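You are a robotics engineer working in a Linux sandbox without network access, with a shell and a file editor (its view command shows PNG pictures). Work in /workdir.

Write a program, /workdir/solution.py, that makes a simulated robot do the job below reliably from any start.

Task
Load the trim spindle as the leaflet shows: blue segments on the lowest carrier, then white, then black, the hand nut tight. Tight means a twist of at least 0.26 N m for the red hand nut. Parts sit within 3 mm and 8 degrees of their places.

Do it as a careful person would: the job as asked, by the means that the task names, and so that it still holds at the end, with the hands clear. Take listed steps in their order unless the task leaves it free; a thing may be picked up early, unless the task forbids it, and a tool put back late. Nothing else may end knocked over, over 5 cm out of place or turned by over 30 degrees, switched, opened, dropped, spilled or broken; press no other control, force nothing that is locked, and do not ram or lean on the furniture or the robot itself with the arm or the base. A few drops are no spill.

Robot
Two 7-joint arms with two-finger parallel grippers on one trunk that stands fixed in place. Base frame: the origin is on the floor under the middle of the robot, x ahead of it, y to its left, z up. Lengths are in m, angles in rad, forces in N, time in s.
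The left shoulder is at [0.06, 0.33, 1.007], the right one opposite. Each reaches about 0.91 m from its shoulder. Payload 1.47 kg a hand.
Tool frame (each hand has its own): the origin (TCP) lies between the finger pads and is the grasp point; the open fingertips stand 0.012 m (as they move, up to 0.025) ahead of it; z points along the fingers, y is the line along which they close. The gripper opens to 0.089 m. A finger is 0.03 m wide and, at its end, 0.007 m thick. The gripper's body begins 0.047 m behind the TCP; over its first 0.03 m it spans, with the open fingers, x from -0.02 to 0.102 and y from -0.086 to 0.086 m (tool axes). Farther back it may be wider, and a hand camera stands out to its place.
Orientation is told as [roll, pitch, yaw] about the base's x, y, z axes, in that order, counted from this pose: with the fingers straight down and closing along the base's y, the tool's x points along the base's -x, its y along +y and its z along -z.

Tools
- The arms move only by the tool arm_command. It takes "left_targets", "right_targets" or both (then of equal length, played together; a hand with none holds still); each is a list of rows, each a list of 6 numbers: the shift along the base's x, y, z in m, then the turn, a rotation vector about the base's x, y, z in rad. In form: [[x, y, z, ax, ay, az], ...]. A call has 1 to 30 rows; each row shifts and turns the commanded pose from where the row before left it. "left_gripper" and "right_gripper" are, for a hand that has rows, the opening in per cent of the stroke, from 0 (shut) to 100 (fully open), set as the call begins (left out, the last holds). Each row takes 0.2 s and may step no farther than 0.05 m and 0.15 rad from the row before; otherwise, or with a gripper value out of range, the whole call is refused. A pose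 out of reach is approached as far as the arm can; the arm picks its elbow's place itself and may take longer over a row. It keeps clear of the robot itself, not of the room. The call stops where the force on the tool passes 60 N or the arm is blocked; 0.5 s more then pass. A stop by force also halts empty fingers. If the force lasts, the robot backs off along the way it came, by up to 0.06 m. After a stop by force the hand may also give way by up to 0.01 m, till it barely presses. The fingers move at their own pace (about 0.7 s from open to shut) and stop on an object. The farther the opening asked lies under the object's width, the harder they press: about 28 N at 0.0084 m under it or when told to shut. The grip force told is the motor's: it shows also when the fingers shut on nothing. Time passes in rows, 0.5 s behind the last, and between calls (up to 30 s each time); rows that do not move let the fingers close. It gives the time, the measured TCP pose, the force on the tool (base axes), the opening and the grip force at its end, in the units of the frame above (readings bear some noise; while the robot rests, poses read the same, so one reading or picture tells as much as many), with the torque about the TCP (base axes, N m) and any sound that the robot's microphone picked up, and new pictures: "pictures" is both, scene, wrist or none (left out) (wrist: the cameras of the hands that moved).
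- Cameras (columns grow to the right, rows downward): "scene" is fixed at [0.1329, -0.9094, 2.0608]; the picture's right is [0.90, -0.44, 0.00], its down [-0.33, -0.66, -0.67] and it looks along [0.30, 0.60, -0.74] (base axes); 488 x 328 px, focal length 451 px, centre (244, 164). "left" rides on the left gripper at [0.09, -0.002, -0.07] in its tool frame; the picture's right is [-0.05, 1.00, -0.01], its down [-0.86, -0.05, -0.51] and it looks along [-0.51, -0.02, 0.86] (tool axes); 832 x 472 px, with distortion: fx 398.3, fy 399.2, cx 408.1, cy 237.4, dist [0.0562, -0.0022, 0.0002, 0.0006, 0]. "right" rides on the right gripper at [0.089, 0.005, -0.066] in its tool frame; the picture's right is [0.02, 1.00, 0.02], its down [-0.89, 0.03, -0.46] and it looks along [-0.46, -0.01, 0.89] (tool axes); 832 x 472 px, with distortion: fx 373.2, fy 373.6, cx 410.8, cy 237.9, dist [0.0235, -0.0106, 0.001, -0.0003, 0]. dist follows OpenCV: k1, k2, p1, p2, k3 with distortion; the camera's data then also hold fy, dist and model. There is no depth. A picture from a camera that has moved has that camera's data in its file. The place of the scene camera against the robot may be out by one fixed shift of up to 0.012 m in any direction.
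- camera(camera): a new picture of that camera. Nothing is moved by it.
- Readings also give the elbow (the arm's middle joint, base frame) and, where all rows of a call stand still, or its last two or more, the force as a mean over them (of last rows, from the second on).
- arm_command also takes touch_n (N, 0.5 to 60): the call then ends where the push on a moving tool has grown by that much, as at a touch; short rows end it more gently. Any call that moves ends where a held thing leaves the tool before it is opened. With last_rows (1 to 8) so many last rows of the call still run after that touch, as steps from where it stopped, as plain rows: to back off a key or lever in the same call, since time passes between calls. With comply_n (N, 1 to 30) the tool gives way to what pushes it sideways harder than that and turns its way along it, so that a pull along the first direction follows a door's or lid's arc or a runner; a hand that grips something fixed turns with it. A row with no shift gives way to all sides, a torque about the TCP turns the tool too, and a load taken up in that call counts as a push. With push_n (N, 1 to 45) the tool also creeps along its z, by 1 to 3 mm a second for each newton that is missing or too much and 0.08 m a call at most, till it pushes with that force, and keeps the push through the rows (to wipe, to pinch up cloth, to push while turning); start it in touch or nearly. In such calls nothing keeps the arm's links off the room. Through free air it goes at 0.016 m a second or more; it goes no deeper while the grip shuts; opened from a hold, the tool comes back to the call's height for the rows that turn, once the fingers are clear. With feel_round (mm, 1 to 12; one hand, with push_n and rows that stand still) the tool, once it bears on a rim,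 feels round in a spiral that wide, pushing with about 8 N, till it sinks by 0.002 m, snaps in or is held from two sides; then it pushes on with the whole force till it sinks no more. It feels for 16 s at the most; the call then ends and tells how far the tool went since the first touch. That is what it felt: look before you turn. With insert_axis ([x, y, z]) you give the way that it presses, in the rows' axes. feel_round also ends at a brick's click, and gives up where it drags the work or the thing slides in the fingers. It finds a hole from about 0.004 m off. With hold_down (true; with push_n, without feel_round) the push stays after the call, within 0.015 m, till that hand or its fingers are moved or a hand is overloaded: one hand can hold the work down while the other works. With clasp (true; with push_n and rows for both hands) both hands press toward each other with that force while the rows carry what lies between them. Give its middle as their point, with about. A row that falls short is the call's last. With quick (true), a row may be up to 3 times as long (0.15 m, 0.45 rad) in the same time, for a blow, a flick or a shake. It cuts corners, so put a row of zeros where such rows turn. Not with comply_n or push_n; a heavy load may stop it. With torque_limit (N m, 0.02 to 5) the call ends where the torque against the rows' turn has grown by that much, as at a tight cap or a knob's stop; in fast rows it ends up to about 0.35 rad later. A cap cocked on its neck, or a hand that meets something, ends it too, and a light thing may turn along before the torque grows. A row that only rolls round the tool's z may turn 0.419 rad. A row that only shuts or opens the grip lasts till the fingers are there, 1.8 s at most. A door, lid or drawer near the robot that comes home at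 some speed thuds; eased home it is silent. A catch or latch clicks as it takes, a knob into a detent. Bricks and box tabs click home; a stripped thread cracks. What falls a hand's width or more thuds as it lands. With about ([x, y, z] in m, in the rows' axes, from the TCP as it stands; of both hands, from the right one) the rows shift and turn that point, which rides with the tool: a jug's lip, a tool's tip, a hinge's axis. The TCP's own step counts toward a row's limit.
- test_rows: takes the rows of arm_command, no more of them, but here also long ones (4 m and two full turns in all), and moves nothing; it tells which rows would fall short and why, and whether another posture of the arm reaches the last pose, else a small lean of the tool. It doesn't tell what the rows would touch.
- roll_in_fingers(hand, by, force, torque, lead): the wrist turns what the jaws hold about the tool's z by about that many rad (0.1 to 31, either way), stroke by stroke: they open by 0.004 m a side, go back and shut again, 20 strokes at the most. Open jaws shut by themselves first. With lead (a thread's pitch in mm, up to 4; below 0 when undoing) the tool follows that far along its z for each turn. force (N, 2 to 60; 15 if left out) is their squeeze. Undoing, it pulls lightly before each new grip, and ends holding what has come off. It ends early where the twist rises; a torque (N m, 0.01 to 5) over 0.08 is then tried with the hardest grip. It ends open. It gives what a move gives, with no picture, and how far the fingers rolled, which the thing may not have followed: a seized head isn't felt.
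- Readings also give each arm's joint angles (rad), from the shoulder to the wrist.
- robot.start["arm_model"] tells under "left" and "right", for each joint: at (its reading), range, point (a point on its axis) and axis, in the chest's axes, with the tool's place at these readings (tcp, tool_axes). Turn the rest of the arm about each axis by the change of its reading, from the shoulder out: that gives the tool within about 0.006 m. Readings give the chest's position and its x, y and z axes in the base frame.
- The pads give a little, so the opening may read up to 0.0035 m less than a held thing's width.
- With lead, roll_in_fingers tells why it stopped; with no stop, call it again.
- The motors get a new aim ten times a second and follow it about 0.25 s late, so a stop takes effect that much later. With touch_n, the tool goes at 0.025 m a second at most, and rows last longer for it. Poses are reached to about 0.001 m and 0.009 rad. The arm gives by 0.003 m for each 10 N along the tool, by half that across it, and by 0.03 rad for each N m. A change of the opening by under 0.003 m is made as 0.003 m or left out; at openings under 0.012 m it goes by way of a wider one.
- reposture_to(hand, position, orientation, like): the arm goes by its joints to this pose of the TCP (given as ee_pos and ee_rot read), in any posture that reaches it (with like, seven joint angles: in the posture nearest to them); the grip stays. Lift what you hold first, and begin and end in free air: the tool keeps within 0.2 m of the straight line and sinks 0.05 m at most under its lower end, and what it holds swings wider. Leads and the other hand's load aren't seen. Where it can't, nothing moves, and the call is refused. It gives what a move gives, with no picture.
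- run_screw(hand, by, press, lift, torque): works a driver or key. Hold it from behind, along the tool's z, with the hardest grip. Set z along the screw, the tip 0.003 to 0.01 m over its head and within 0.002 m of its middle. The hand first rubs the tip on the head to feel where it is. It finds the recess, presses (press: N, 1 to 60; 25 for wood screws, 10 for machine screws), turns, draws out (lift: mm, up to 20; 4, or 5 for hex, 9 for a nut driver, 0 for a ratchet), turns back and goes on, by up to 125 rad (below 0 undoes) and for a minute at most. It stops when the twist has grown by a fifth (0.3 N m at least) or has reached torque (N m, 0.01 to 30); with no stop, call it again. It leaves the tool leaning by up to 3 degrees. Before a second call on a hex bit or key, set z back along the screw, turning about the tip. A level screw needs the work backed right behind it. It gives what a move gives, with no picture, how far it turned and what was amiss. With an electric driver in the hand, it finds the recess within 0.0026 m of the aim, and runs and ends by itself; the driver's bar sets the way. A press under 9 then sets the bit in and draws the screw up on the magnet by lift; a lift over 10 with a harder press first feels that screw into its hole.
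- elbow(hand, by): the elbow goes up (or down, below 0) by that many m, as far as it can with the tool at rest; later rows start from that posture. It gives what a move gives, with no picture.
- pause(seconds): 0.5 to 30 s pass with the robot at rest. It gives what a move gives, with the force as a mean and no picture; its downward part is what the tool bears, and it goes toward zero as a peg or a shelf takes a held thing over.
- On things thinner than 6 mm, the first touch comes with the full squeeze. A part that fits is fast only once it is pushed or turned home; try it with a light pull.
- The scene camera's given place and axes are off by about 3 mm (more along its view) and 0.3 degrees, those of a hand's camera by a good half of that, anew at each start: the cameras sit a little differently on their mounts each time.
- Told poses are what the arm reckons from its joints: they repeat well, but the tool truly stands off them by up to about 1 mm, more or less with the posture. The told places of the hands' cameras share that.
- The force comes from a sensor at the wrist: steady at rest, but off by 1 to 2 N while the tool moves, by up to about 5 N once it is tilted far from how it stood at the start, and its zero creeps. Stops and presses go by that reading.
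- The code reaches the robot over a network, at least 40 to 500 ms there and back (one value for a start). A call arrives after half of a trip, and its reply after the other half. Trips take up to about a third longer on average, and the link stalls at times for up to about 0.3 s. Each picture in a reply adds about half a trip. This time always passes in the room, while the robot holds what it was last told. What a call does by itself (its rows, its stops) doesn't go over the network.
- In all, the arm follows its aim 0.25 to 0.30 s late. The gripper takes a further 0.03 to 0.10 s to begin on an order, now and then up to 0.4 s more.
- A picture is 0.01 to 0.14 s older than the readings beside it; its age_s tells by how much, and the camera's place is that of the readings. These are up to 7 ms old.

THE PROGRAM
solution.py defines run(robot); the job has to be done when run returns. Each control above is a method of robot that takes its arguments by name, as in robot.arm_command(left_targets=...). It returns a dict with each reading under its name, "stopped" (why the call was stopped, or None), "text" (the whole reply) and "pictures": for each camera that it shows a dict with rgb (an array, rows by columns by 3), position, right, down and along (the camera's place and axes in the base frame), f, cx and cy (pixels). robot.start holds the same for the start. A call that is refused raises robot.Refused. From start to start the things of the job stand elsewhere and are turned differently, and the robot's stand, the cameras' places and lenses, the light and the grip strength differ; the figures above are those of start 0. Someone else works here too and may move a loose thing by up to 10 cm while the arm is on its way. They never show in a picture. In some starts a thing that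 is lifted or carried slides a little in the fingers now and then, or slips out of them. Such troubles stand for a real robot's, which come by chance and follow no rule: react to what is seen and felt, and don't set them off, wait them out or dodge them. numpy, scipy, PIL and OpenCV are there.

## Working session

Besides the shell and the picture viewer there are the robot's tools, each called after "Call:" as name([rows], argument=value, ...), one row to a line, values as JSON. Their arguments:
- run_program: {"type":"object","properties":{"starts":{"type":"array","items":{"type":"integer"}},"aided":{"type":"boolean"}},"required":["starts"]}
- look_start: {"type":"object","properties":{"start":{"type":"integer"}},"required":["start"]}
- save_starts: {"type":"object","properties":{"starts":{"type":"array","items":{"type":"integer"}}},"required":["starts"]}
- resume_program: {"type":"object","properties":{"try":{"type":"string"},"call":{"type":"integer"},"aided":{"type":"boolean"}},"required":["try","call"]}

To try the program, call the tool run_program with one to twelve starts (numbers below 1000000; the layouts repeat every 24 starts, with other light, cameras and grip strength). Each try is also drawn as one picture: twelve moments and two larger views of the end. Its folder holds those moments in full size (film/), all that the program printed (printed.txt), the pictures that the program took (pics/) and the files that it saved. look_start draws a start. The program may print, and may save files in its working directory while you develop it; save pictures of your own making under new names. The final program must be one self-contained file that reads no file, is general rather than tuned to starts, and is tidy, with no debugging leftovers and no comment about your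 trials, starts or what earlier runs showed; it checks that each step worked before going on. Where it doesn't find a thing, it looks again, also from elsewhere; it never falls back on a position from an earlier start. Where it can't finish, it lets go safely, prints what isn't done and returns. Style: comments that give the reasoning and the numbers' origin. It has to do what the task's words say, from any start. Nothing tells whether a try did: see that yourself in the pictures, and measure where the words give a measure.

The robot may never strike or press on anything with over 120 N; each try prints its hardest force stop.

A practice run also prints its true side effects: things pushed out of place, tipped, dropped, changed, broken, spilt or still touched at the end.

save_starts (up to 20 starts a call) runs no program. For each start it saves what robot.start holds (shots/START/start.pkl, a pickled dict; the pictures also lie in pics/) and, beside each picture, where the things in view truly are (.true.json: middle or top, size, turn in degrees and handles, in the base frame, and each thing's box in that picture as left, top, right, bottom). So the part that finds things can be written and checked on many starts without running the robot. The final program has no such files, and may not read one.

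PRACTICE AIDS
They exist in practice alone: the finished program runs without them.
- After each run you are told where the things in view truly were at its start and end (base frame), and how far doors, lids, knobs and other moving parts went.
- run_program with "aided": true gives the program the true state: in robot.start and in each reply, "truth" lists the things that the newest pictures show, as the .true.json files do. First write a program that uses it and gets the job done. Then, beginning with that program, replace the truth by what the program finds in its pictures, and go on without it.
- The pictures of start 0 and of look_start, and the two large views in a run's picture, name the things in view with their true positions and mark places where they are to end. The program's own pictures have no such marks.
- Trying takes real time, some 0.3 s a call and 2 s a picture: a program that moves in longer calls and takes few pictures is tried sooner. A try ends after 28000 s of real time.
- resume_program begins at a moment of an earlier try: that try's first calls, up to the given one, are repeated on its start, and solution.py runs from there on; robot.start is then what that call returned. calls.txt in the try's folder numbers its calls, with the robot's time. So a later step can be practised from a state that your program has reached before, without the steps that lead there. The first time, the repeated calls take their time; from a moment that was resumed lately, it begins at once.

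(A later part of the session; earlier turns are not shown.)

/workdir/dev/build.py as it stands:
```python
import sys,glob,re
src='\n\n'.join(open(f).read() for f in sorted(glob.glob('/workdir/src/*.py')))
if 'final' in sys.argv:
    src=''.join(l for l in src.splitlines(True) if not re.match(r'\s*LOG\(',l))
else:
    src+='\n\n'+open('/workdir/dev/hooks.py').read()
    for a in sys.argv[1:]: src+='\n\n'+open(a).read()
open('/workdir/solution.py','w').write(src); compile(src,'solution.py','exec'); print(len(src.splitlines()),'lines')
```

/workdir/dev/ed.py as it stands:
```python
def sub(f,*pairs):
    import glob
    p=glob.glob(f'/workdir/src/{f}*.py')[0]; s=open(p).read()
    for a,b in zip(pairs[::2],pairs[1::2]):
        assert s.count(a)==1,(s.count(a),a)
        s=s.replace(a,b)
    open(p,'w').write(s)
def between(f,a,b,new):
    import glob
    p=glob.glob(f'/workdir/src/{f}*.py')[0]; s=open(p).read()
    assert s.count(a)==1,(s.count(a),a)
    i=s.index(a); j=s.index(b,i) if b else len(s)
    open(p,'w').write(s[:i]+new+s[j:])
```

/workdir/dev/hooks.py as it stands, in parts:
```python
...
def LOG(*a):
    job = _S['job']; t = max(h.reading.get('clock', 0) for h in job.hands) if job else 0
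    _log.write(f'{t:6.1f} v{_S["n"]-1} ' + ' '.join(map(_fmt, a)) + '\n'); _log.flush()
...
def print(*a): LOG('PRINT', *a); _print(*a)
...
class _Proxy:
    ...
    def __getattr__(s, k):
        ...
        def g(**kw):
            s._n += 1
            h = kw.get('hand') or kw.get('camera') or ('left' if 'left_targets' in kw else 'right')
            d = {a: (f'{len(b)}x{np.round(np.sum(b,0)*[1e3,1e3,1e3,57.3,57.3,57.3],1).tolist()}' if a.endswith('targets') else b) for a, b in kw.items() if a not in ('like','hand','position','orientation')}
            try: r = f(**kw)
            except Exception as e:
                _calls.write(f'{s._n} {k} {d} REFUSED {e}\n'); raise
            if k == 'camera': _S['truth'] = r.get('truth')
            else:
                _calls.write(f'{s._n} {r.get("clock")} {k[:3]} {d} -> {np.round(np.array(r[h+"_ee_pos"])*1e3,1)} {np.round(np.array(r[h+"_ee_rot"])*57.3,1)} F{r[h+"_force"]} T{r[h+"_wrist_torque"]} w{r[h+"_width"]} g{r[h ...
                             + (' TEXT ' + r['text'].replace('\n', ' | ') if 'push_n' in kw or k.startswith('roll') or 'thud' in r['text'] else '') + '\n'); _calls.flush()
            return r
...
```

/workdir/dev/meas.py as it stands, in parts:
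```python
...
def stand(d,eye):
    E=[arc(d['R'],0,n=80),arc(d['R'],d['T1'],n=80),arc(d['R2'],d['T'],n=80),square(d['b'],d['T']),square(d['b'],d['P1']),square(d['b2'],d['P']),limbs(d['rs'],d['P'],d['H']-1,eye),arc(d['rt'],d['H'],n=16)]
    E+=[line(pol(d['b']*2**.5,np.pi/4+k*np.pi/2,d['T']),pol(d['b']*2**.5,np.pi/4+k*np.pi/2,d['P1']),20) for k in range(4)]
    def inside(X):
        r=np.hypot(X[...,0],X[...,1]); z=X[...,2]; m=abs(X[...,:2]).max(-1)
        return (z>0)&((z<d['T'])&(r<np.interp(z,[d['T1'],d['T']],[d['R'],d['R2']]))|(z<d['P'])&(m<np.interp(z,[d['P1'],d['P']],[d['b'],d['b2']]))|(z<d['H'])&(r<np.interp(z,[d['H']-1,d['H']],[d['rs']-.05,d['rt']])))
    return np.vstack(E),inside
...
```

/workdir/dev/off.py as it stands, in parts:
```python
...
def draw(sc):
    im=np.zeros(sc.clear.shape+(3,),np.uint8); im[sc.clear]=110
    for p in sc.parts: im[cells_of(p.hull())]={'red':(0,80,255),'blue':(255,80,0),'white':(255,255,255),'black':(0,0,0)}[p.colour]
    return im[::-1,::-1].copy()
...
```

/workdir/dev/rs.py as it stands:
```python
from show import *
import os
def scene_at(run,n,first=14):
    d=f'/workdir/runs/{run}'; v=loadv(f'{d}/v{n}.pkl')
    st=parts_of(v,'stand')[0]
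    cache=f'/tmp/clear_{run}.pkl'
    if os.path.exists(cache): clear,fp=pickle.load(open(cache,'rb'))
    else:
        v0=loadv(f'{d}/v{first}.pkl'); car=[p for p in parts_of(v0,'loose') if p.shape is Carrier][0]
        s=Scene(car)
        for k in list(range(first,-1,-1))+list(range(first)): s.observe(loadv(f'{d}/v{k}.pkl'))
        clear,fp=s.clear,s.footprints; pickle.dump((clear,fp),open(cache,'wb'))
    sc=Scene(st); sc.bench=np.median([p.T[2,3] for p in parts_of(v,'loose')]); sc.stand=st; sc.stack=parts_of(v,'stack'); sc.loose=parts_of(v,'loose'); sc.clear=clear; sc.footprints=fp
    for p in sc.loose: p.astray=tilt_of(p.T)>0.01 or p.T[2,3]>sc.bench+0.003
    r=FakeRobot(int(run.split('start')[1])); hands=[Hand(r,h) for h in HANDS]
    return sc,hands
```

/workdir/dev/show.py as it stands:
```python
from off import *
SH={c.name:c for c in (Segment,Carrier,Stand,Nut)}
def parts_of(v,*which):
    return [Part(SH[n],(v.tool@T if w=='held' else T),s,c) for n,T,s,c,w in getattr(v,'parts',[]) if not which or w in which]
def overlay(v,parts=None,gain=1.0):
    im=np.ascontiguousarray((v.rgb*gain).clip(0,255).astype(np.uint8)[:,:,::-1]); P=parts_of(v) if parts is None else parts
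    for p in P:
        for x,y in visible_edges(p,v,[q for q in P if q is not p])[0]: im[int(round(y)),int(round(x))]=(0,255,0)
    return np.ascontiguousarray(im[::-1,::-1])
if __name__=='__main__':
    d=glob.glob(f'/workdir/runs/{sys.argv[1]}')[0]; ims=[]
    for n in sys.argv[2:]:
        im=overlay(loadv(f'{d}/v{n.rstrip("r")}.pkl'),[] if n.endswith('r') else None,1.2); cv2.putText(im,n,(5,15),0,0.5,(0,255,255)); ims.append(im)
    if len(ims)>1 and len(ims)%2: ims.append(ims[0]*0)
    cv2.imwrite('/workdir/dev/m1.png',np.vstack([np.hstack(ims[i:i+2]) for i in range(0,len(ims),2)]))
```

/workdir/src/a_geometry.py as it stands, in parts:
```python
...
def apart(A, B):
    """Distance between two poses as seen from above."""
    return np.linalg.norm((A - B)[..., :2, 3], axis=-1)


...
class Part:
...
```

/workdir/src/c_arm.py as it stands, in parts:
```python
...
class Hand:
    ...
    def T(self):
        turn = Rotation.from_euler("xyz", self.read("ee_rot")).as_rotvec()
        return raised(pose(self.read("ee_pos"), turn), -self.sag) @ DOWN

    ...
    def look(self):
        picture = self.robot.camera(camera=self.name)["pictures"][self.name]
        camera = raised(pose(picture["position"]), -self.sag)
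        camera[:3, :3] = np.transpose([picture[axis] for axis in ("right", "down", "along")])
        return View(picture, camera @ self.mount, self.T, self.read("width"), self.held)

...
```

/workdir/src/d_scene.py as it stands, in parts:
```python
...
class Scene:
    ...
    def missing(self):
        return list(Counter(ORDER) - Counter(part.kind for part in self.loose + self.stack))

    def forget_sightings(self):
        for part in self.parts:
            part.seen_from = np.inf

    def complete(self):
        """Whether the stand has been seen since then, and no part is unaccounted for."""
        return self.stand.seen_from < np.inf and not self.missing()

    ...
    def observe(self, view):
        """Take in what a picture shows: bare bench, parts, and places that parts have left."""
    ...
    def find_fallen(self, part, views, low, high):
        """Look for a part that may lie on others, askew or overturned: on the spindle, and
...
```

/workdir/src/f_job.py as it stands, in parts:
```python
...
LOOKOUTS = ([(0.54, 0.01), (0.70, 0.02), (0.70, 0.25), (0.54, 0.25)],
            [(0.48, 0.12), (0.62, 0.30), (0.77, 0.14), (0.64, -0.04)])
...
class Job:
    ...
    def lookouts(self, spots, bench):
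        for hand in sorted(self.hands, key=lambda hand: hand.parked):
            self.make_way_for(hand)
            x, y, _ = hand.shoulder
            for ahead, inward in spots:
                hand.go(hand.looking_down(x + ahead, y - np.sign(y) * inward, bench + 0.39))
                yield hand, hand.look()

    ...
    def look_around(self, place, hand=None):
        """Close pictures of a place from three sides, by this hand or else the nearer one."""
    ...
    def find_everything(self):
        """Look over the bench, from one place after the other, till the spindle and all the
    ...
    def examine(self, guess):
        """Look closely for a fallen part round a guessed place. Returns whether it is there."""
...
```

```bash
cd /workdir/dev; sleep 45; cat /tmp/t3.out; (OMP_NUM_THREADS=1 python tstray.py $(seq 12 29) | cut -c1-90 > /tmp/a.out &); OMP_NUM_THREADS=1 timeout 500 python tstray.py $(seq 30 46) | cut -c1-90; sleep 15; cat /tmp/a.out
```

```text
022_start3 19s [((0.63), [749, -292], 91, (-0.3)), ((0.63), [736, -295], 88, (-0.3)), ((0.63), [749, -292], 91, (-0.4)), ((0.63), [749, -292], 92, (-0.3))]
  -> right 0 13 [ 0.62  -0.217  0.742] 91.48022083702813
022_start3 19s [((0.67), [737, -295], 88, (-0.6)), ((0.66), [749, -292], 91, (-0.6)), ((0.66), [749, -292], 91, (-0.5)), ((0.66), [749, -292], 91, (-0.6))]
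  -> right 0 13 [ 0.659 -0.29   0.741] 88.41123111830409
022_start7 19s [((0.53), [547, 59], 87, (-1.0)), ((0.53), [552, 70], 93, (-1.0)), ((0.32), [664, 246], 4, (6.5)), ((0.31), [645, 241], 3, (4.6))]
  -> right 48 12 [0.533 0.157 0.741] 87.00793780082377
022_start7 20s [((0.52), [552, 70], 91, (-1.0)), ((0.52), [547, 59], 89, (-1.0)), ((0.34), [645, 240], 4, (6.2)), ((0.31), [665, 245], 5, (8.0))]
  -> right 48 12 [0.538 0.168 0.741] 91.19362986020637
022_start7 57s [((0.36), [796, 240], -94, (-2.6)), ((0.36), [834, 159], -88, (-1.1)), ((0.35), [822, 156], -92, (-1.0)), ((0.33), [805, 224], -84, (2.3))]
022_start4 22s [((0.53), [541, -145], 90, (-1.1)), ((0.53), [528, -144], 90, (-1.1)), ((0.53), [528, -144], 90, (-1.1)), ((0.53), [528, -144], 90, (-1.1))]
  -> left 0 67 [ 0.548 -0.141  0.755] 139.95878075345405
021_start13 17s [((0.5), [676, -247], 88, (-0.7)), ((0.5), [669, -257], 91, (-0.7)), ((0.5), [676, -247], 89, (-0.7)), ((0.5), [669, -257], 91, (-0.7))]
  -> right -35 12 [ 0.605 -0.267  0.744] 87.7907112238628
30 20s 0.59 z11 t95 [white 3mm t90] | 0.48 z8 t100 [blue  6mm t0*] | 0.43 z21 t95 [blue  2
31 21s 0.70 z6 t6 [white 2mm t180*] | 0.62 z10 t92 [white 2mm t90] | 0.45 z32 t15 [white 3
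32 18s 0.64 z12 t91 [black 3mm t90*] | 0.49 z9 t94 [black 1mm t90*] | 0.26 z13 t41 [trim  
33 23s 0.65 z9 t85 [white 1mm t90*] | 0.41 z72 t14 [white 24mm t0] | 0.33 z68 t48 [white 3
34 13s 0.82 z16 t46 [white 33mm t90] | 0.30 z87 t6 [trim  25mm t0] | 0.26 z33 t173 [trim  
35 14s 0.69 z11 t1 [white 69mm t90] | 0.33 z18 t46 [white 60mm t90] | 0.28 z84 t166 [trim 
36 21s 0.67 z8 t2 [white 3mm t180*] | 0.32 z28 t4 [white 35mm t180*]
37 21s 0.18 z10 t19 [white 14mm t180]
38 23s 0.64 z26 t3 [blue  2mm t0*] | 0.46 z26 t4 [blue  21mm t0*] | 0.39 z23 t34 [blue  16
39 24s 0.58 z12 t84 [white 3mm t90*] | 0.36 z8 t77 [white 25mm t90*] | 0.31 z21 t103 [whit
40 25s 0.64 z28 t4 [white 2mm t8*] | 0.54 z11 t90 [white 2mm t90] | 0.47 z25 t103 [white 1
41 25s 0.65 z42 t3 [white 2mm t172*] | 0.56 z12 t86 [white 3mm t90] | 0.47 z42 t4 [white 1
42 23s 0.68 z6 t0 [blue  4mm t0*] | 0.63 z26 t7 [blue  1mm t0] | 0.63 z41 t4 [white 2mm t1
43 23s 0.72 z41 t5 [black 3mm t5*] | 0.66 z30 t3 [white 3mm t180] | 0.18 z9 t15 [white 13m
44 24s 0.71 z41 t5 [blue  3mm t7*] | 0.70 z30 t2 [white 2mm t180] | 0.66 z27 t7 [blue  2mm
45 16s 0.33 z54 t173 [spind 11mm t0] | 0.28 z19 t152 [white 104mm t7] | 0.26 z25 t58 [trim
46 17s 0.44 z12 t2 [white 87mm t4] | 0.34 z51 t164 [spind 14mm t0] | 0.27 z21 t58 [trim  3
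12 3s 0.80 z14 t0 [trim  1mm t0] | 0.76 z29 t0 [trim  1mm t0] | 0.27 z33 t5 [trim  26mm t0
13 3s 0.75 z59 t0 [spind 0mm t0] | 0.27 z80 t9 [trim  28mm t0*] | 0.24 z56 t6 [spind 13mm 
14 3s 0.74 z90 t0 [trim  1mm t0*] | 0.27 z47 t15 [spind 24mm t0] | 0.24 z104 t13 [trim  26
15 2s 0.76 z15 t0 [trim  1mm t0*] | 0.29 z31 t5 [trim  22mm t0*]
16 14s 0.45 z90 t31 [black 7mm t127*] | 0.31 z11 t58 [trim  65mm t0] | 0.26 z27 t105 [whit
17 16s 0.57 z6 t2 [white 3mm t180*] | 0.34 z10 t70 [white 12mm t180*] | 0.28 z8 t93 [white
18 14s 0.82 z94 t2 [black 3mm t0*] | 0.46 z90 t95 [black 7mm t91] | 0.36 z10 t60 [trim  65
19 17s 0.64 z6 t4 [white 4mm t0*] | 0.39 z20 t43 [white 13mm t0*] | 0.31 z10 t48 [white 19
20 14s 0.85 z94 t2 [black 4mm t0] | 0.55 z11 t88 [black 1mm t90*] | 0.47 z91 t97 [black 6m
21 17s 0.56 z99 t90 [white 1mm t90*] | 0.38 z96 t85 [black 21mm t0] | 0.38 z91 t87 [white 
22 17s 0.69 z6 t0 [white 2mm t0*] | 0.61 z99 t90 [white 1mm t90] | 0.38 z96 t86 [black 23m
23 18s 0.69 z92 t4 [blue  3mm t0*] | 0.61 z99 t90 [white 1mm t90] | 0.42 z88 t71 [blue  19
24 12s 0.52 z20 t43 [blue  232mm t0] | 0.44 z104 t8 [blue  28mm t0] | 0.42 z34 t168 [white
25 23s 0.58 z11 t93 [white 3mm t90*] | 0.45 z71 t9 [white 15mm t0] | 0.38 z66 t102 [white 
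26 19s 0.41 z10 t45 [white 14mm t90] | 0.35 z8 t6 [blue  14mm t0] | 0.30 z130 t95 [white 7
27 25s 0.63 z5 t1 [white 2mm t0*] | 0.44 z70 t10 [white 14mm t0] | 0.35 z68 t10 [white 26m
28 24s 0.60 z11 t93 [white 3mm t90*] | 0.44 z71 t10 [white 14mm t0] | 0.41 z6 t1 [white 19
29 19s 0.62 z11 t90 [black 3mm t90*] | 0.28 z7 t5 [black 17mm t90*] | 0.26 z13 t40 [trim  
```

```bash
cd /workdir/dev; cat > e5.py <<'EOF'
from ed import *
between('f','    def find_everything(self):','    def examine(self, guess):','''    def find_everything(self):
        """Look over the bench, from one place after the other, till the spindle and all the
        parts are found. What turns up in a new place may have fallen, and gets a close look."""
        scene = self.scene
        scene.forget_sightings()
        last_place = min(self.hands, key=lambda hand: hand.parked).T
        for spots in LOOKOUTS:
            known, views = list(scene.loose), []
            for _, view in self.lookouts(spots, scene.bench):
                views.append(view)
                scene.observe(view)
                if scene.complete():
                    break
            for part in [part for part in scene.loose if part not in known]:
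                scene.loose.remove(part)
                self.examine(part)
            for shape, colour in scene.missing():
                self.search(Part(shape, last_place, scene.scale, colour), views)
            if scene.complete():
                return

    def search(self, part, views):
        """Look for a part that isn't upright on the bench: where it was lost, and then wherever
        these pictures and some of the spindle show something like it."""
        if self.examine(part):
            return
        views += self.look_around(self.scene.stand.T[:2, 3])
        area = np.vstack(self.scene.footprints)[:, :2]          # it may bounce a good 10 cm
        finds = self.scene.find_fallen(part, views, area.min(0) - 0.12, area.max(0) + 0.12)
        LOG("coarse", [(round(s, 2), np.round(p.T[:3, 3], 3).tolist()) for s, p in finds[:3]])
        guesses = [guess for k, (support, guess) in enumerate(finds) if support
                   and all(apart(guess.T, better.T) > 0.05 for _, better in finds[:k])]
        for guess in guesses[:4]:
            if self.examine(guess):
                return

''')
EOF
python e5.py; python build.py x_drop3.py
```

```text
2134 lines
```

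Call:
run_program(starts=[3,7,11,0], aided=true)

```text
start 3: the program ran to its end; ended at 1029 s after 342 calls; force stops 0; side effects: none; picture: runs/023_start3/film.png
truly, at the start (base frame, m): spindle stand middle [0.733, 0.073, 0.795], turned -107.0 degrees; trim carrier middle [0.607, 0.204, 0.748], turned -100.0 degrees; blue trim segment middle [0.721, -0.312, 0.739], turned -84.0 degrees; blue trim segment middle [0.537, -0.296, 0.739], turned -78.0 degrees; blue trim segment middle [0.613, -0.301, 0.739], turned -53.0 degrees; blue trim segment middle [0.788, -0.314, 0.739], turned 117.0 degrees; trim carrier middle [0.766, 0.216, 0.748], turned -92.0 degrees; white trim segment middle [0.646, -0.048, 0.739], turned -97.0 degrees; white trim segment middle [0.558, -0.037, 0.739], turned 66.0 degrees; white trim segment middle [0.693, -0.163, 0.739], turned -62.0 degrees; white trim segment middle [0.589, -0.163, 0.739], turned 33.0 degrees; trim carrier middle [0.736, 0.373, 0.748], turned -102.0 degrees; black trim segment middle [0.531, -0.144, 0.739], turned -72.0 degrees; black trim segment middle [0.692, -0.098, 0.739], turned -67.0 degrees; black trim segment middle [0.769, -0.195, 0.739], turned -69.0 degrees; black trim segment middle [0.744, -0.091, 0.739], turned 58.0 degrees
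truly, at the end (base frame, m): spindle stand middle [0.733, 0.073, 0.795], turned -107.0 degrees; trim carrier middle [0.607, 0.204, 0.748], turned -100.0 degrees; blue trim segment middle [0.721, -0.312, 0.739], turned -84.0 degrees; blue trim segment middle [0.537, -0.296, 0.739], turned -78.0 degrees; blue trim segment middle [0.585, -0.228, 0.739], turned -67.0 degrees; blue trim segment middle [0.788, -0.314, 0.739], turned 117.0 degrees; trim carrier middle [0.766, 0.216, 0.748], turned -92.0 degrees; white trim segment middle [0.646, -0.048, 0.739], turned -97.0 degrees; white trim segment middle [0.558, -0.037, 0.739], turned 66.0 degrees; white trim segment middle [0.689, -0.164, 0.739], turned -68.0 degrees; white trim segment middle [0.589, -0.163, 0.739], turned 33.0 degrees; trim carrier middle [0.736, 0.373, 0.748], turned -102.0 degrees; black trim segment middle [0.531, -0.144, 0.739], turned -72.0 degrees; black trim segment middle [0.637, -0.212, 0.739], turned 41.0 degrees; black trim segment middle [0.69, -0.225, 0.739], turned 36.0 degrees; black trim segment middle [0.744, -0.091, 0.739], turned 58.0 degrees
DROP black segment h 25
DROP nut h 21
DROP blue segment h 20
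DROP black segment h 23
  stray [('black segment', 91, 91)]
  stray [('black segment', 90, 90)]
DROP nut h 70
DROP blue segment h 42
DROP black segment h 49
DROP nut h 41
DROP black segment h 43
  stray [('black segment', 88, 88)]
  stray [('black segment', 90, 90)]
The spindle is loaded and its nut is tight.

start 7: the program ran to its end; ended at 1437 s after 549 calls; force stops 0; side effects: none; picture: runs/023_start7/film.png
truly, at the start (base frame, m): spindle stand middle [0.642, 0.295, 0.79], turned -75.0 degrees; trim carrier middle [0.479, 0.428, 0.746], turned -81.0 degrees; blue trim segment middle [0.664, 0.034, 0.737], turned -74.0 degrees; blue trim segment middle [0.718, -0.091, 0.737], turned -61.0 degrees; blue trim segment middle [0.666, 0.167, 0.737], turned -79.0 degrees; blue trim segment middle [0.787, 0.221, 0.737], turned -81.0 degrees; trim carrier middle [0.681, 0.433, 0.746], turned -82.0 degrees; white trim segment middle [0.612, 0.009, 0.737], turned -74.0 degrees; white trim segment middle [0.713, 0.032, 0.737], turned 106.0 degrees; white trim segment middle [0.741, -0.044, 0.737], turned 96.0 degrees; white trim segment middle [0.722, 0.166, 0.737], turned -77.0 degrees; trim carrier middle [0.616, 0.604, 0.746], turned -89.0 degrees; black trim segment middle [0.571, 0.078, 0.737], turned 133.0 degrees; black trim segment middle [0.623, 0.141, 0.737], turned -76.0 degrees; black trim segment middle [0.778, 0.051, 0.737], turned -50.0 degrees; black trim segment middle [0.564, 0.006, 0.737], turned 118.0 degrees
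truly, at the end (base frame, m): spindle stand middle [0.642, 0.295, 0.79], turned -75.0 degrees; blue trim segment middle [0.664, 0.034, 0.737], turned -74.0 degrees; blue trim segment middle [0.623, -0.013, 0.737], turned -116.0 degrees; blue trim segment middle [0.661, 0.165, 0.737], turned -76.0 degrees; blue trim segment middle [0.729, 0.21, 0.737], turned 160.0 degrees; trim carrier middle [0.681, 0.433, 0.746], turned -82.0 degrees; white trim segment middle [0.609, 0.011, 0.737], turned -81.0 degrees; white trim segment middle [0.714, 0.083, 0.737], turned 123.0 degrees; white trim segment middle [0.749, -0.032, 0.737], turned 81.0 degrees; white trim segment middle [0.679, 0.164, 0.737], turned -81.0 degrees; trim carrier middle [0.616, 0.604, 0.746], turned -89.0 degrees; black trim segment middle [0.623, 0.141, 0.737], turned -76.0 degrees; black trim segment middle [0.778, 0.051, 0.737], turned -50.0 degrees; black trim segment middle [0.564, 0.006, 0.737], turned 118.0 degrees
S the black segment is not where it was
DROP nut h 90
DROP white segment h 38
DROP blue segment h 46
DROP nut h 78
  stray [('nut', -175, 164)]
  stray [('nut', -175, 164)]
  stray [('nut', -175, 164)]
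  stray [('nut', -175, 164)]
  stray [('nut', -175, 164)]
  stray [('nut', -175, 164)]
  stray [('nut', -175, 164)]
  stray [('nut', -175, 164)]
DROP blue segment h 51
  stray [('nut', -175, 164)]
  stray [('nut', -175, 164)]
  stray [('nut', -175, 164)]
  stray [('nut', -175, 164)]
  stray [('nut', -175, 164)]
  stray [('nut', -175, 164)]
  stray [('nut', -175, 164)]
  stray [('nut', -175, 164)]
DROP white segment h 53
  stray [('nut', -175, 164)]
  stray [('nut', -175, 164)]
  stray [('nut', -175, 164)]
  stray [('nut', -175, 164)]
  stray [('nut', -175, 164)]
  stray [('nut', -175, 164)]
  stray [('nut', -175, 164)]
  stray [('nut', -175, 164)]
DROP white segment h 32
  stray [('nut', -175, 164)]
  stray [('nut', -175, 164)]
  stray [('nut', -175, 164)]
  stray [('nut', -175, 164)]
  stray [('nut', -175, 164)]
  stray [('nut', -175, 164)]
  stray [('nut', -175, 164)]
  stray [('nut', -175, 164)]
The spindle is loaded and its nut is tight.

start 11: the program ran to its end; ended at 2032 s after 594 calls; force stops 0; side effects: pressed on wally+ with the arm or base; picture: runs/023_start11/film.png
truly, at the start (base frame, m): spindle stand middle [0.719, 0.183, 0.803], turned -82.0 degrees; trim carrier middle [0.544, 0.257, 0.755], turned -97.0 degrees; blue trim segment middle [0.725, -0.033, 0.745], turned 61.0 degrees; blue trim segment middle [0.802, -0.093, 0.745], turned -125.0 degrees; blue trim segment middle [0.699, -0.184, 0.745], turned 132.0 degrees; blue trim segment middle [0.684, -0.092, 0.745], turned 129.0 degrees; trim carrier middle [0.704, 0.364, 0.755], turned -75.0 degrees; white trim segment middle [0.586, -0.067, 0.745], turned -86.0 degrees; white trim segment middle [0.742, 0.041, 0.745], turned -117.0 degrees; white trim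 segment middle [0.642, -0.207, 0.745], turned -58.0 degrees; white trim segment middle [0.532, 0.0, 0.745], turned 127.0 degrees; trim carrier middle [0.602, 0.497, 0.755], turned -59.0 degrees; black trim segment middle [0.545, -0.131, 0.745], turned -93.0 degrees; black trim segment middle [0.607, 0.053, 0.745], turned -90.0 degrees; black trim segment middle [0.663, 0.033, 0.745], turned 90.0 degrees; black trim segment middle [0.616, 0.135, 0.745], turned 117.0 degrees
truly, at the end (base frame, m): spindle stand middle [0.719, 0.183, 0.803], turned -82.0 degrees; trim carrier middle [0.544, 0.257, 0.755], turned -97.0 degrees; blue trim segment middle [0.685, -0.016, 0.745], turned 70.0 degrees; blue trim segment middle [0.792, -0.097, 0.745], turned -125.0 degrees; blue trim segment middle [0.662, -0.139, 0.745], turned -124.0 degrees; blue trim segment middle [0.684, -0.092, 0.745], turned 129.0 degrees; trim carrier middle [0.704, 0.364, 0.755], turned -75.0 degrees; white trim segment middle [0.586, -0.067, 0.745], turned -86.0 degrees; white trim segment middle [0.742, 0.041, 0.745], turned -117.0 degrees; white trim segment middle [0.642, -0.207, 0.745], turned -58.0 degrees; white trim segment middle [0.599, -0.143, 0.745], turned 56.0 degrees; trim carrier middle [0.602, 0.497, 0.755], turned -59.0 degrees; black trim segment middle [0.531, -0.082, 0.745], turned -91.0 degrees; black trim segment middle [0.607, 0.053, 0.745], turned -90.0 degrees; black trim segment middle [0.663, 0.033, 0.745], turned 90.0 degrees; black trim segment middle [0.629, 0.178, 0.745], turned 124.0 degrees
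DROP blue segment h 27
DROP nut h 66
DROP black segment h 41
DROP white segment h 45
DROP nut h 110
  stray [('nut', -178, 178)]
S the white segment is not where it was
  stray [('nut', -178, 178)]
  stray [('nut', -178, 178)]
  stray [('nut', 180, 178)]
  stray [('nut', -179, 177)]
S the left arm stopped in row 9 (left hand): the arm was blocked (forearm on something outside); the commanded pose is now the measured one
S the left arm stopped in row 1 (left hand): the arm was blocked (forearm on something outside); the commanded pose is now the measured one
S the left arm stopped in row 1 (left hand): the arm was blocked (forearm on something outside); the commanded pose is now the measured one
DROP blue segment h 27
  stray [('nut', 179, 178)]
  stray [('nut', 180, 177)]
  stray [('nut', -179, 178)]
S the left arm stopped in row 6 (left hand): the arm was blocked; the commanded pose is now the measured one
  stray [('nut', -180, 177)]
  stray [('nut', -180, 178)]
S the left arm stopped in row 9 (left hand): the arm was blocked (forearm on something outside); the commanded pose is now the measured one
S the left arm stopped in row 1 (left hand): the arm was blocked (forearm on something outside); the commanded pose is now the measured one
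DROP black segment h 31
  stray [('nut', -179, 178)]
  stray [('nut', -180, 178)]
  stray [('nut', 178, 177)]
  stray [('nut', 180, 178)]
S the fingers have no proper hold of the nut
  stray [('nut', -178, 177)]
  stray [('nut', -178, 177)]
  stray [('nut', -178, 177)]
S the left arm stopped in row 14 (left hand): the arm was blocked (forearm on something outside); the commanded pose is now the measured one
DROP blue segment h 22
  stray [('nut', -177, 177)]
  stray [('nut', -178, 177)]
  stray [('nut', -179, 178)]
  stray [('nut', -178, 177)]
S the left arm stopped in row 14 (left hand): the arm was blocked (forearm on something outside); the commanded pose is now the measured one
S the left arm stopped in row 1 (left hand): the arm was blocked (forearm on something outside); the commanded pose is now the measured one
S the left arm stopped in row 1 (left hand): the arm was blocked; the commanded pose is now the measured one
  stray [('nut', -178, 177)]
The spindle is loaded and its nut is tight.

start 0: the program ran to its end; ended at 1627 s after 598 calls; force stops 0; side effects: segment blue was dropped, not set down; picture: runs/023_start0/film.png
truly, at the start (base frame, m): spindle stand middle [0.673, 0.232, 0.798], turned -106.0 degrees; trim carrier middle [0.538, 0.325, 0.752], turned -87.0 degrees; blue trim segment middle [0.53, 0.211, 0.743], turned -163.0 degrees; blue trim segment middle [0.602, -0.177, 0.743], turned 149.0 degrees; blue trim segment middle [0.527, -0.047, 0.743], turned 59.0 degrees; blue trim segment middle [0.673, -0.027, 0.743], turned -98.0 degrees; trim carrier middle [0.689, 0.382, 0.752], turned -68.0 degrees; white trim segment middle [0.676, 0.074, 0.743], turned -120.0 degrees; white trim segment middle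 [0.768, 0.188, 0.743], turned 78.0 degrees; white trim segment middle [0.775, 0.067, 0.743], turned 102.0 degrees; white trim segment middle [0.749, -0.008, 0.743], turned -96.0 degrees; trim carrier middle [0.627, 0.506, 0.752], turned -72.0 degrees; black trim segment middle [0.623, 0.068, 0.743], turned 92.0 degrees; black trim segment middle [0.516, 0.074, 0.743], turned 108.0 degrees; black trim segment middle [0.831, -0.079, 0.743], turned -108.0 degrees; black trim segment middle [0.615, -0.057, 0.743], turned 94.0 degrees
truly, at the end (base frame, m): spindle stand middle [0.673, 0.232, 0.798], turned -106.0 degrees; trim carrier middle [0.538, 0.325, 0.752], turned -87.0 degrees; blue trim segment middle [0.567, 0.082, 0.743], turned -65.0 degrees; blue trim segment middle [0.596, -0.129, 0.743], turned 176.0 degrees; blue trim segment middle [0.545, -0.013, 0.743], turned 68.0 degrees; blue trim segment middle [0.673, -0.027, 0.743], turned -98.0 degrees; trim carrier middle [0.689, 0.382, 0.752], turned -68.0 degrees; white trim segment middle [0.664, 0.098, 0.743], turned -91.0 degrees; white trim segment middle [0.584, 0.146, 0.743], turned 108.0 degrees; white trim segment middle [0.789, 0.095, 0.746], turned 92.0 degrees; white trim segment middle [0.68, -0.11, 0.743], turned -126.0 degrees; trim carrier middle [0.627, 0.506, 0.752], turned -72.0 degrees; black trim segment middle [0.625, 0.068, 0.743], turned 89.0 degrees; black trim segment middle [0.564, 0.13, 0.743], turned 111.0 degrees; black trim segment middle [0.831, -0.079, 0.743], turned -108.0 degrees; black trim segment middle [0.615, -0.057, 0.743], turned 94.0 degrees
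DROP blue segment h 27
DROP nut h 72
DROP blue segment h 75
DROP blue segment h 38
DROP nut h 69
DROP white segment h 48
  stray [('white segment', -92, 92)]
  stray [('white segment', -92, 92)]
  stray [('white segment', -92, 92)]
  stray [('white segment', -92, 92)]
  stray [('white segment', -92, 92)]
  stray [('white segment', -92, 92)]
  stray [('white segment', -92, 92)]
  stray [('white segment', -92, 92)]
DROP black segment h 43
  stray [('white segment', -92, 92)]
  stray [('white segment', -92, 92)]
  stray [('white segment', -92, 92)]
  stray [('white segment', -92, 92)]
  stray [('white segment', -92, 92)]
  stray [('white segment', -92, 92)]
  stray [('white segment', -92, 92)]
  stray [('white segment', -92, 92)]
DROP nut h 96
  stray [('white segment', -92, 92), ('nut', 11, 11)]
  stray [('white segment', -92, 92)]
  stray [('white segment', -92, 92)]
  stray [('white segment', -92, 92)]
  stray [('white segment', -92, 92)]
  stray [('white segment', -92, 92)]
  stray [('white segment', -92, 92)]
  stray [('white segment', -92, 92)]
DROP black segment h 50
  stray [('white segment', -92, 92)]
  stray [('white segment', -92, 92)]
  stray [('white segment', -92, 92)]
  stray [('white segment', -92, 92)]
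  stray [('white segment', -92, 92)]
  stray [('white segment', -92, 92)]
  stray [('white segment', -92, 92)]
  stray [('white segment', -92, 92)]
The spindle is loaded and its nut is tight.
```

```bash
cd /workdir; grep -n "blocked" runs/023_start11/calls_log.txt | cut -c1-200 | head -12; n=$(grep -n "blocked" runs/023_start11/calls_log.txt | head -1 | cut -d: -f1); sed -n "$((n-4)),$((n-1))p" runs/023_start11/calls_log.txt | cut -c1-200; grep "MOVE" runs/023_start11/log.txt | head -8 | cut -c1-120; echo; grep "MOVE\|examine nut" runs/023_start7/log.txt | head -8 | sed 's/np.float64//g'| cut -c1-130; echo;  grep "MOVE\|examine white" runs/023_start0/log.txt | head -7 | sed 's/np.float64//g'| cut -c1-130; cd dev; cat > t5.py <<'EOF'
from rs import *
ims=[]
for run in ('023_start11','023_start7','023_start0'):
    n=len(glob.glob(f'/workdir/runs/{run}/v*.pkl'))-2
    sc,hands=scene_at(run,n); ims.append(draw(sc)[20:400,30:650])
ims.append(ims[0]*0)
cv2.imwrite('m1.png',np.vstack([np.hstack(ims[:2]),np.hstack(ims[2:])]))
EOF
OMP_NUM_THREADS=1 python t5.py
```

```text
141:199 670.1 arm {'left_targets': '9x[3.4, 315.7, 116.3, 9.3, -29.3, -22.8]'} -> [ 558.5  314.6 1022.4] [   0.1   29.7 -179.5] F[-0.6, -1.6, 0.3] T[0.22, -0.06, 0.13] w0.0464 g0.1 stopped in row 9 (l
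143:201 673.8 arm {'left_targets': '1x[0.6, 6.2, -0.7, -0.2, -0.3, 0.3]'} -> [ 559.5  311.9 1028.3] [  0.1  30.8 178.7] F[-0.6, -1.8, 0.2] T[0.23, -0.03, 0.15] w0.0464 g0.2 stopped in row 1 (left hand
144:202 675.8 arm {'left_targets': '1x[-2.5, 8.0, -4.8, 0.1, 0.8, 1.4]'} -> [ 560.   313.8 1028.3] [  0.4  30.5 179.1] F[-0.4, -1.8, 0.4] T[0.25, -0.01, 0.14] w0.0464 g0.0 stopped in row 1 (left hand)
200:280 947.5 arm {'left_gripper': 100.0, 'left_targets': '29x[-5.5, -307.5, -117.3, 37.7, 29.7, -140.5]'} -> [ 557.9  320.8 1019.7] [ -1.9  28.8 176.8] F[-0.8, -1.2, 0.3] T[0.16, -0.07, 0.09] w0.0883
227:317 1075.6 arm {'left_targets': '9x[3.4, 319.7, 116.7, -7.9, -33.2, 24.2]'} -> [ 558.2  314.3 1022.4] [ -0.2  29.5 179.3] F[-1.0, -1.0, -0.1] T[0.12, -0.11, 0.08] w0.0454 g0.1 stopped in row 9 (le
229:319 1079.5 arm {'left_targets': '1x[-0.4, 5.1, -0.4, -0.3, -0.4, 0.6]'} -> [ 557.4  311.4 1026.9] [  0.4  30.2 179.2] F[-1.0, -1.0, 0.2] T[0.13, -0.08, 0.09] w0.0454 g0.1 stopped in row 1 (left ha
338:470 1606.7 arm {'left_targets': '14x[20.9, 238.0, 117.2, 19.4, -30.1, -73.5]'} -> [ 556.6  311.7 1021.7] [   1.2   29.1 -178. ] F[-0.8, -1.2, 0.3] T[0.15, -0.06, 0.1] w0.0464 g0.0 stopped in row 1
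339:471 1608.5 rep {} -> [ 551.6  308.2 1029.3] [   1.5   29.4 -178.8] F[-1.1, -1.1, 0.1] T[0.17, -0.09, 0.12] w0.0464 g0.0 stopped (left hand): the arm was blocked (forearm on something outside); the
411:570 1955.1 arm {'left_targets': '14x[21.4, 236.2, 116.4, 24.6, -32.3, -75.2]'} -> [ 555.3  310.6 1020.8] [   1.3   29.2 -177.8] F[-0.6, -1.2, -0.6] T[0.15, -0.1, 0.11] w0.0454 g0.0 stopped in row 
413:572 1959.3 arm {'left_targets': '1x[-0.8, 6.5, -1.0, -0.2, 0.1, 0.3]'} -> [ 557.5  312.8 1024.6] [   0.8   29.9 -179.2] F[-1.2, -1.7, -0.4] T[0.19, -0.15, 0.17] w0.0454 g0.0 stopped in row 1 (left
415:574 1963.0 arm {'left_targets': '1x[-0.7, 7.0, 0.9, 0.1, -0.1, 0.1]'} -> [ 557.5  313.4 1025. ] [  0.2  29.9 179.4] F[-0.5, -0.7, -0.5] T[0.11, -0.08, 0.1] w0.0454 g0.0 stopped in row 1 (left hand
194 661.8 arm {'touch_n': 10, 'left_targets': '28x[0.4, -1.0, 26.0, -0.8, 0.1, 204.9]'} -> [552.4   2.8 794.8] [   0.1   -0.1 -155.5] F[-1.0, -1.1, -1.0] T[0.18, -0.15, 0.0] w0.0384 g27.5 
196 664.3 arm {'touch_n': 4, 'left_targets': '6x[1.0, 0.9, -26.4, -2.5, -1.4, -0.0]'} -> [554.   4. 770.] [   3.1    0.  -155.3] F[-0.8, -0.6, 2.2] T[0.25, -0.06, 0.0] w0.0384 g27.8 
197 665.6 arm {'left_gripper': 52.25225225225225, 'left_targets': '1x[0.0, 0.0, 0.0, 0.0, 0.0, 0.0]'} -> [553.7   4.3 768.1] [   3.1    0.  -155.3] F[-0.9, -1.0, -0.9] T[0.15, -0.13, 0.01] w0.0464 g0.
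198 667.3 arm {'left_targets': '4x[0.0, 0.0, 138.4, -0.0, 0.0, 0.0]'} -> [553.6   4.2 907.2] [   3.1    0.  -155.3] F[-0.7, -1.0, -0.8] T[0.15, -0.1, 0.01] w0.0464 g0.1 
 444.5 v42 MOVE white segment at [0.549, 0.033] -141 left lean 20 w 13 tw 0 -> [0.6, 0.146] -141
 463.4 v44 MOVE white segment at [0.554, 0.044] -123 right lean 0 w 13 tw 0 -> [0.6, -0.142] 147
 498.9 v46 MOVE nut at [0.547, 0.008] -43 left lean 0 w 37 tw 0 -> [0.552, 0.002] -117
 560.2 v51 MOVE nut at [0.551, 0.002] 179 left lean 0 w 37 tw 0 -> [0.552, 0.002] -3
 626.0 v56 MOVE nut at [0.553, 0.002] -155 left lean 0 w 37 tw 0 -> [0.552, 0.002] 50
 759.9 v67 MOVE nut at [0.553, 0.002] 139 left lean 0 w 37 tw 0 -> [0.552, 0.002] -82
 835.8 v72 MOVE nut at [0.552, 0.001] 163 left lean 0 w 37 tw 0 -> [0.552, 0.002] -33
 898.4 v77 MOVE nut at [0.553, 0.001] -145 left lean 0 w 37 tw 0 -> [0.552, 0.002] 71

 156.1 v20 examine nut [(0.76), (0.75), (0.43), (0.42)] [547.3 324.4 730.6]mm [-0.   0.4  0. ]deg
 360.7 v39 examine nut [(0.53), (0.53), (0.32), (0.3)] [509.2 363.4 753.3]mm [  -0.1 -174.   -23.2]deg
 360.7 v39 MOVE blue segment at [0.786, 0.22] 8 left lean -10 w 59 tw 0 -> [0.552, 0.178] 8
 405.9 v41 MOVE blue segment at [0.552, 0.177] 8 left lean 0 w 59 tw 0 -> [0.728, 0.21] -112
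 436.0 v43 MOVE blue segment at [0.727, 0.21] -112 left lean 0 w 59 tw 0 -> [0.552, 0.21] -112
 461.5 v45 MOVE blue segment at [0.551, 0.21] -112 left lean 0 w 59 tw 0 -> [0.728, 0.21] -112
 487.7 v47 MOVE blue segment at [0.729, 0.21] -112 left lean 0 w 59 tw 0 -> [0.552, 0.21] -112
 513.6 v49 MOVE blue segment at [0.553, 0.21] -112 left lean 0 w 59 tw 0 -> [0.728, 0.21] -112

 570.3 v66 examine white segment [(0.66), (0.46), (0.4), (0.38)] [792.4  94.9 747.9]mm [ -3.5 -91.7   1.6]deg
 570.3 v66 MOVE white segment at [0.768, 0.188] 168 left lean 20 w 62 tw 0 -> [0.584, 0.146] -162
 628.0 v68 MOVE white segment at [0.749, -0.007] -6 left lean 20 w 62 tw 0 -> [0.68, -0.11] -36
 653.5 v70 MOVE blue segment at [0.526, 0.21] -66 left lean 0 w 62 tw 0 -> [0.568, 0.082] 24
 679.7 v72 MOVE white segment at [0.676, 0.074] -30 left lean 0 w 62 tw 0 -> [0.52, 0.162] -30
 707.9 v74 MOVE white segment at [0.521, 0.162] -29 left lean 0 w 62 tw 0 -> [0.664, 0.098] 1
 733.4 v76 MOVE white segment at [0.664, 0.098] 1 left lean 0 w 62 tw 0 -> [0.52, 0.162] 1
```

View /workdir/dev/m1.png

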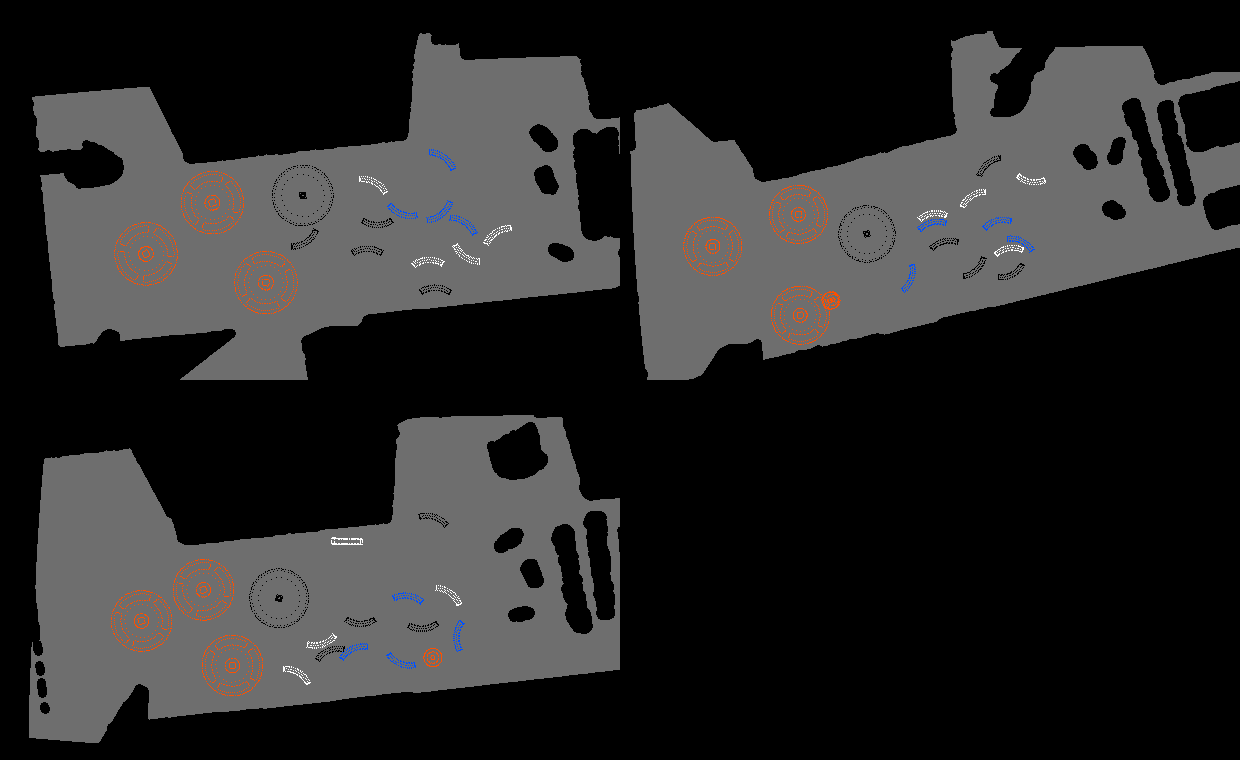

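```bash
cd /workdir; sed -n '197,200p' runs/023_start11/calls.txt | cut -c1-300; ls runs/023_start11/film | head -20; grep -l blocked runs/*/calls_log.txt; grep -rn "elbow" dev/*.py | cut -c1-140 | head
```

```text
197 665.6 s arm_command
198 667.3 s arm_command
199 670.1 s arm_command
200 671.2 s arm_command
00_0s.png
01_50s.png
02_99s.png
03_150s.png
04_279s.png
05_433s.png
06_685s.png
07_987s.png
08_1232s.png
09_1444s.png
10_1779s.png
11_2032s.png
runs/023_start11/calls_log.txt
dev/q1.py:10:    print(s,len(S),np.array(S[-3:]),np.array(C),st['centre'][:2],np.array(dist(st)),'tilt',max(t['tilt'] for t in T),np.round(d
```

View /workdir/runs/023_start11/film.png

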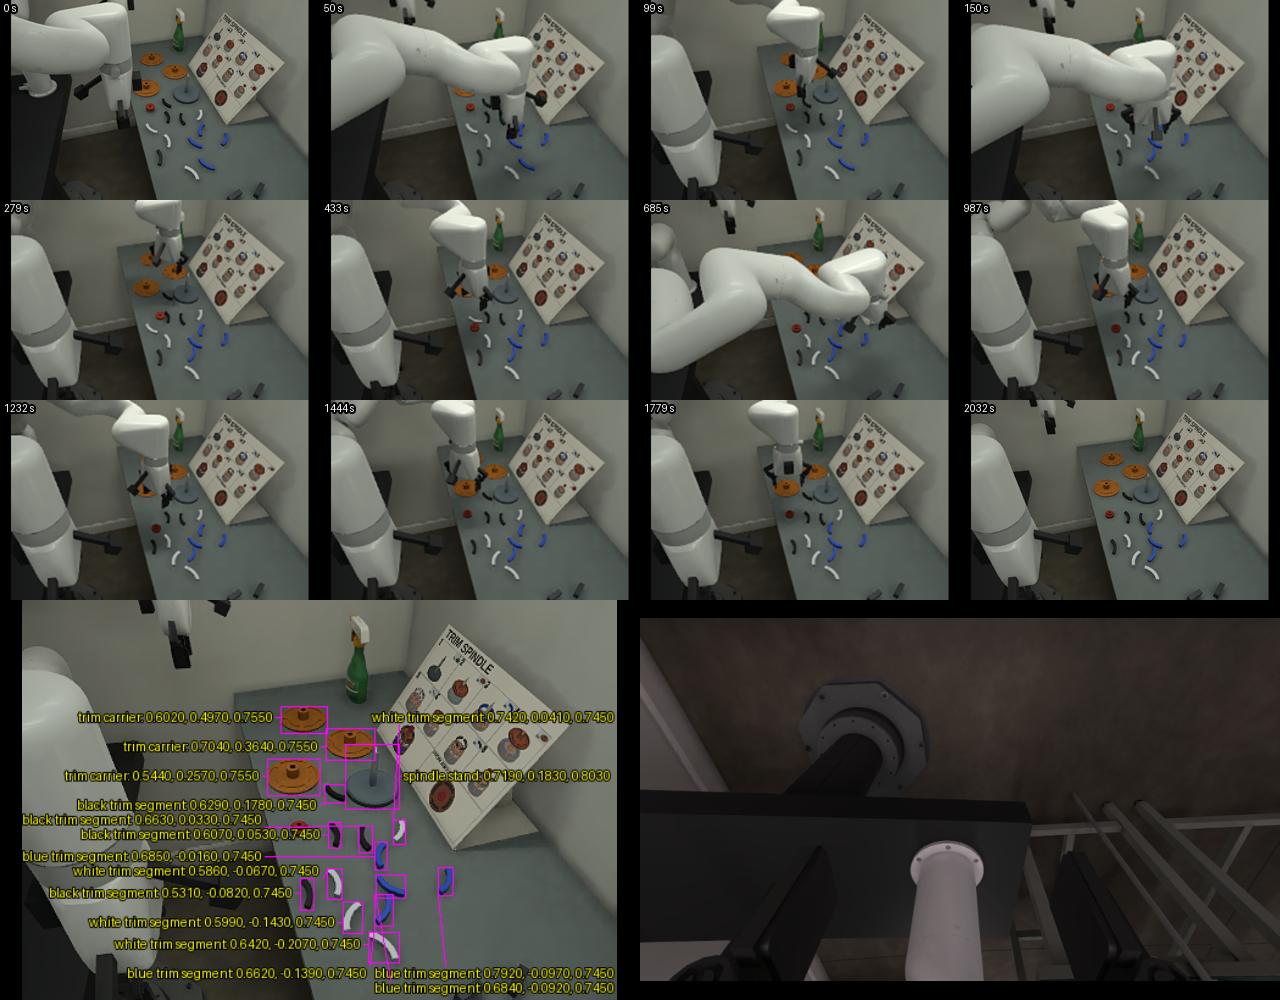

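```bash
cd /workdir; sed -i 's/ w{r\[h+"_width"\]}/ E{np.round(r[h+"_elbow"],2).tolist()} w{r[h+"_width"]}/' dev/hooks.py; cat > solution.py <<'EOF'
import numpy as np
def show(n,r): print(n,r['clock'],r['left_ee_pos'],r['left_ee_rot'],r['left_elbow'],r['left_joint angles'],r['stopped'])
def run(robot):
    r=robot.start; show('start',r)
    r=robot.elbow(hand='left',by=0.3); show('elbow',r)
    r=robot.elbow(hand='left',by=0.3); show('elbow',r)
    r=robot.arm_command(left_targets=[[0,0,0,0,0,-0.13]]*28); show('turn',r)
    r=robot.arm_command(left_targets=[[0,0,0,0,0,0.13]]*28); show('turn',r)
    r=robot.arm_command(left_targets=[[0,0,0,0,0,0]]*28); show('still',r)
    r=robot.arm_command(left_targets=[[0,0,0,0,0,-0.13]]*28); show('turn',r)
    r=robot.arm_command(left_targets=[[0,0,0,0,0,0.13]]*28); show('turn',r)
    r=robot.reposture_to(hand='left',position=r['left_ee_pos'],orientation=r['left_ee_rot'],like=[0,-0.7,0,2.4,0,1.4,0]); show('rep',r)
EOF
```

```text
(no output)
```

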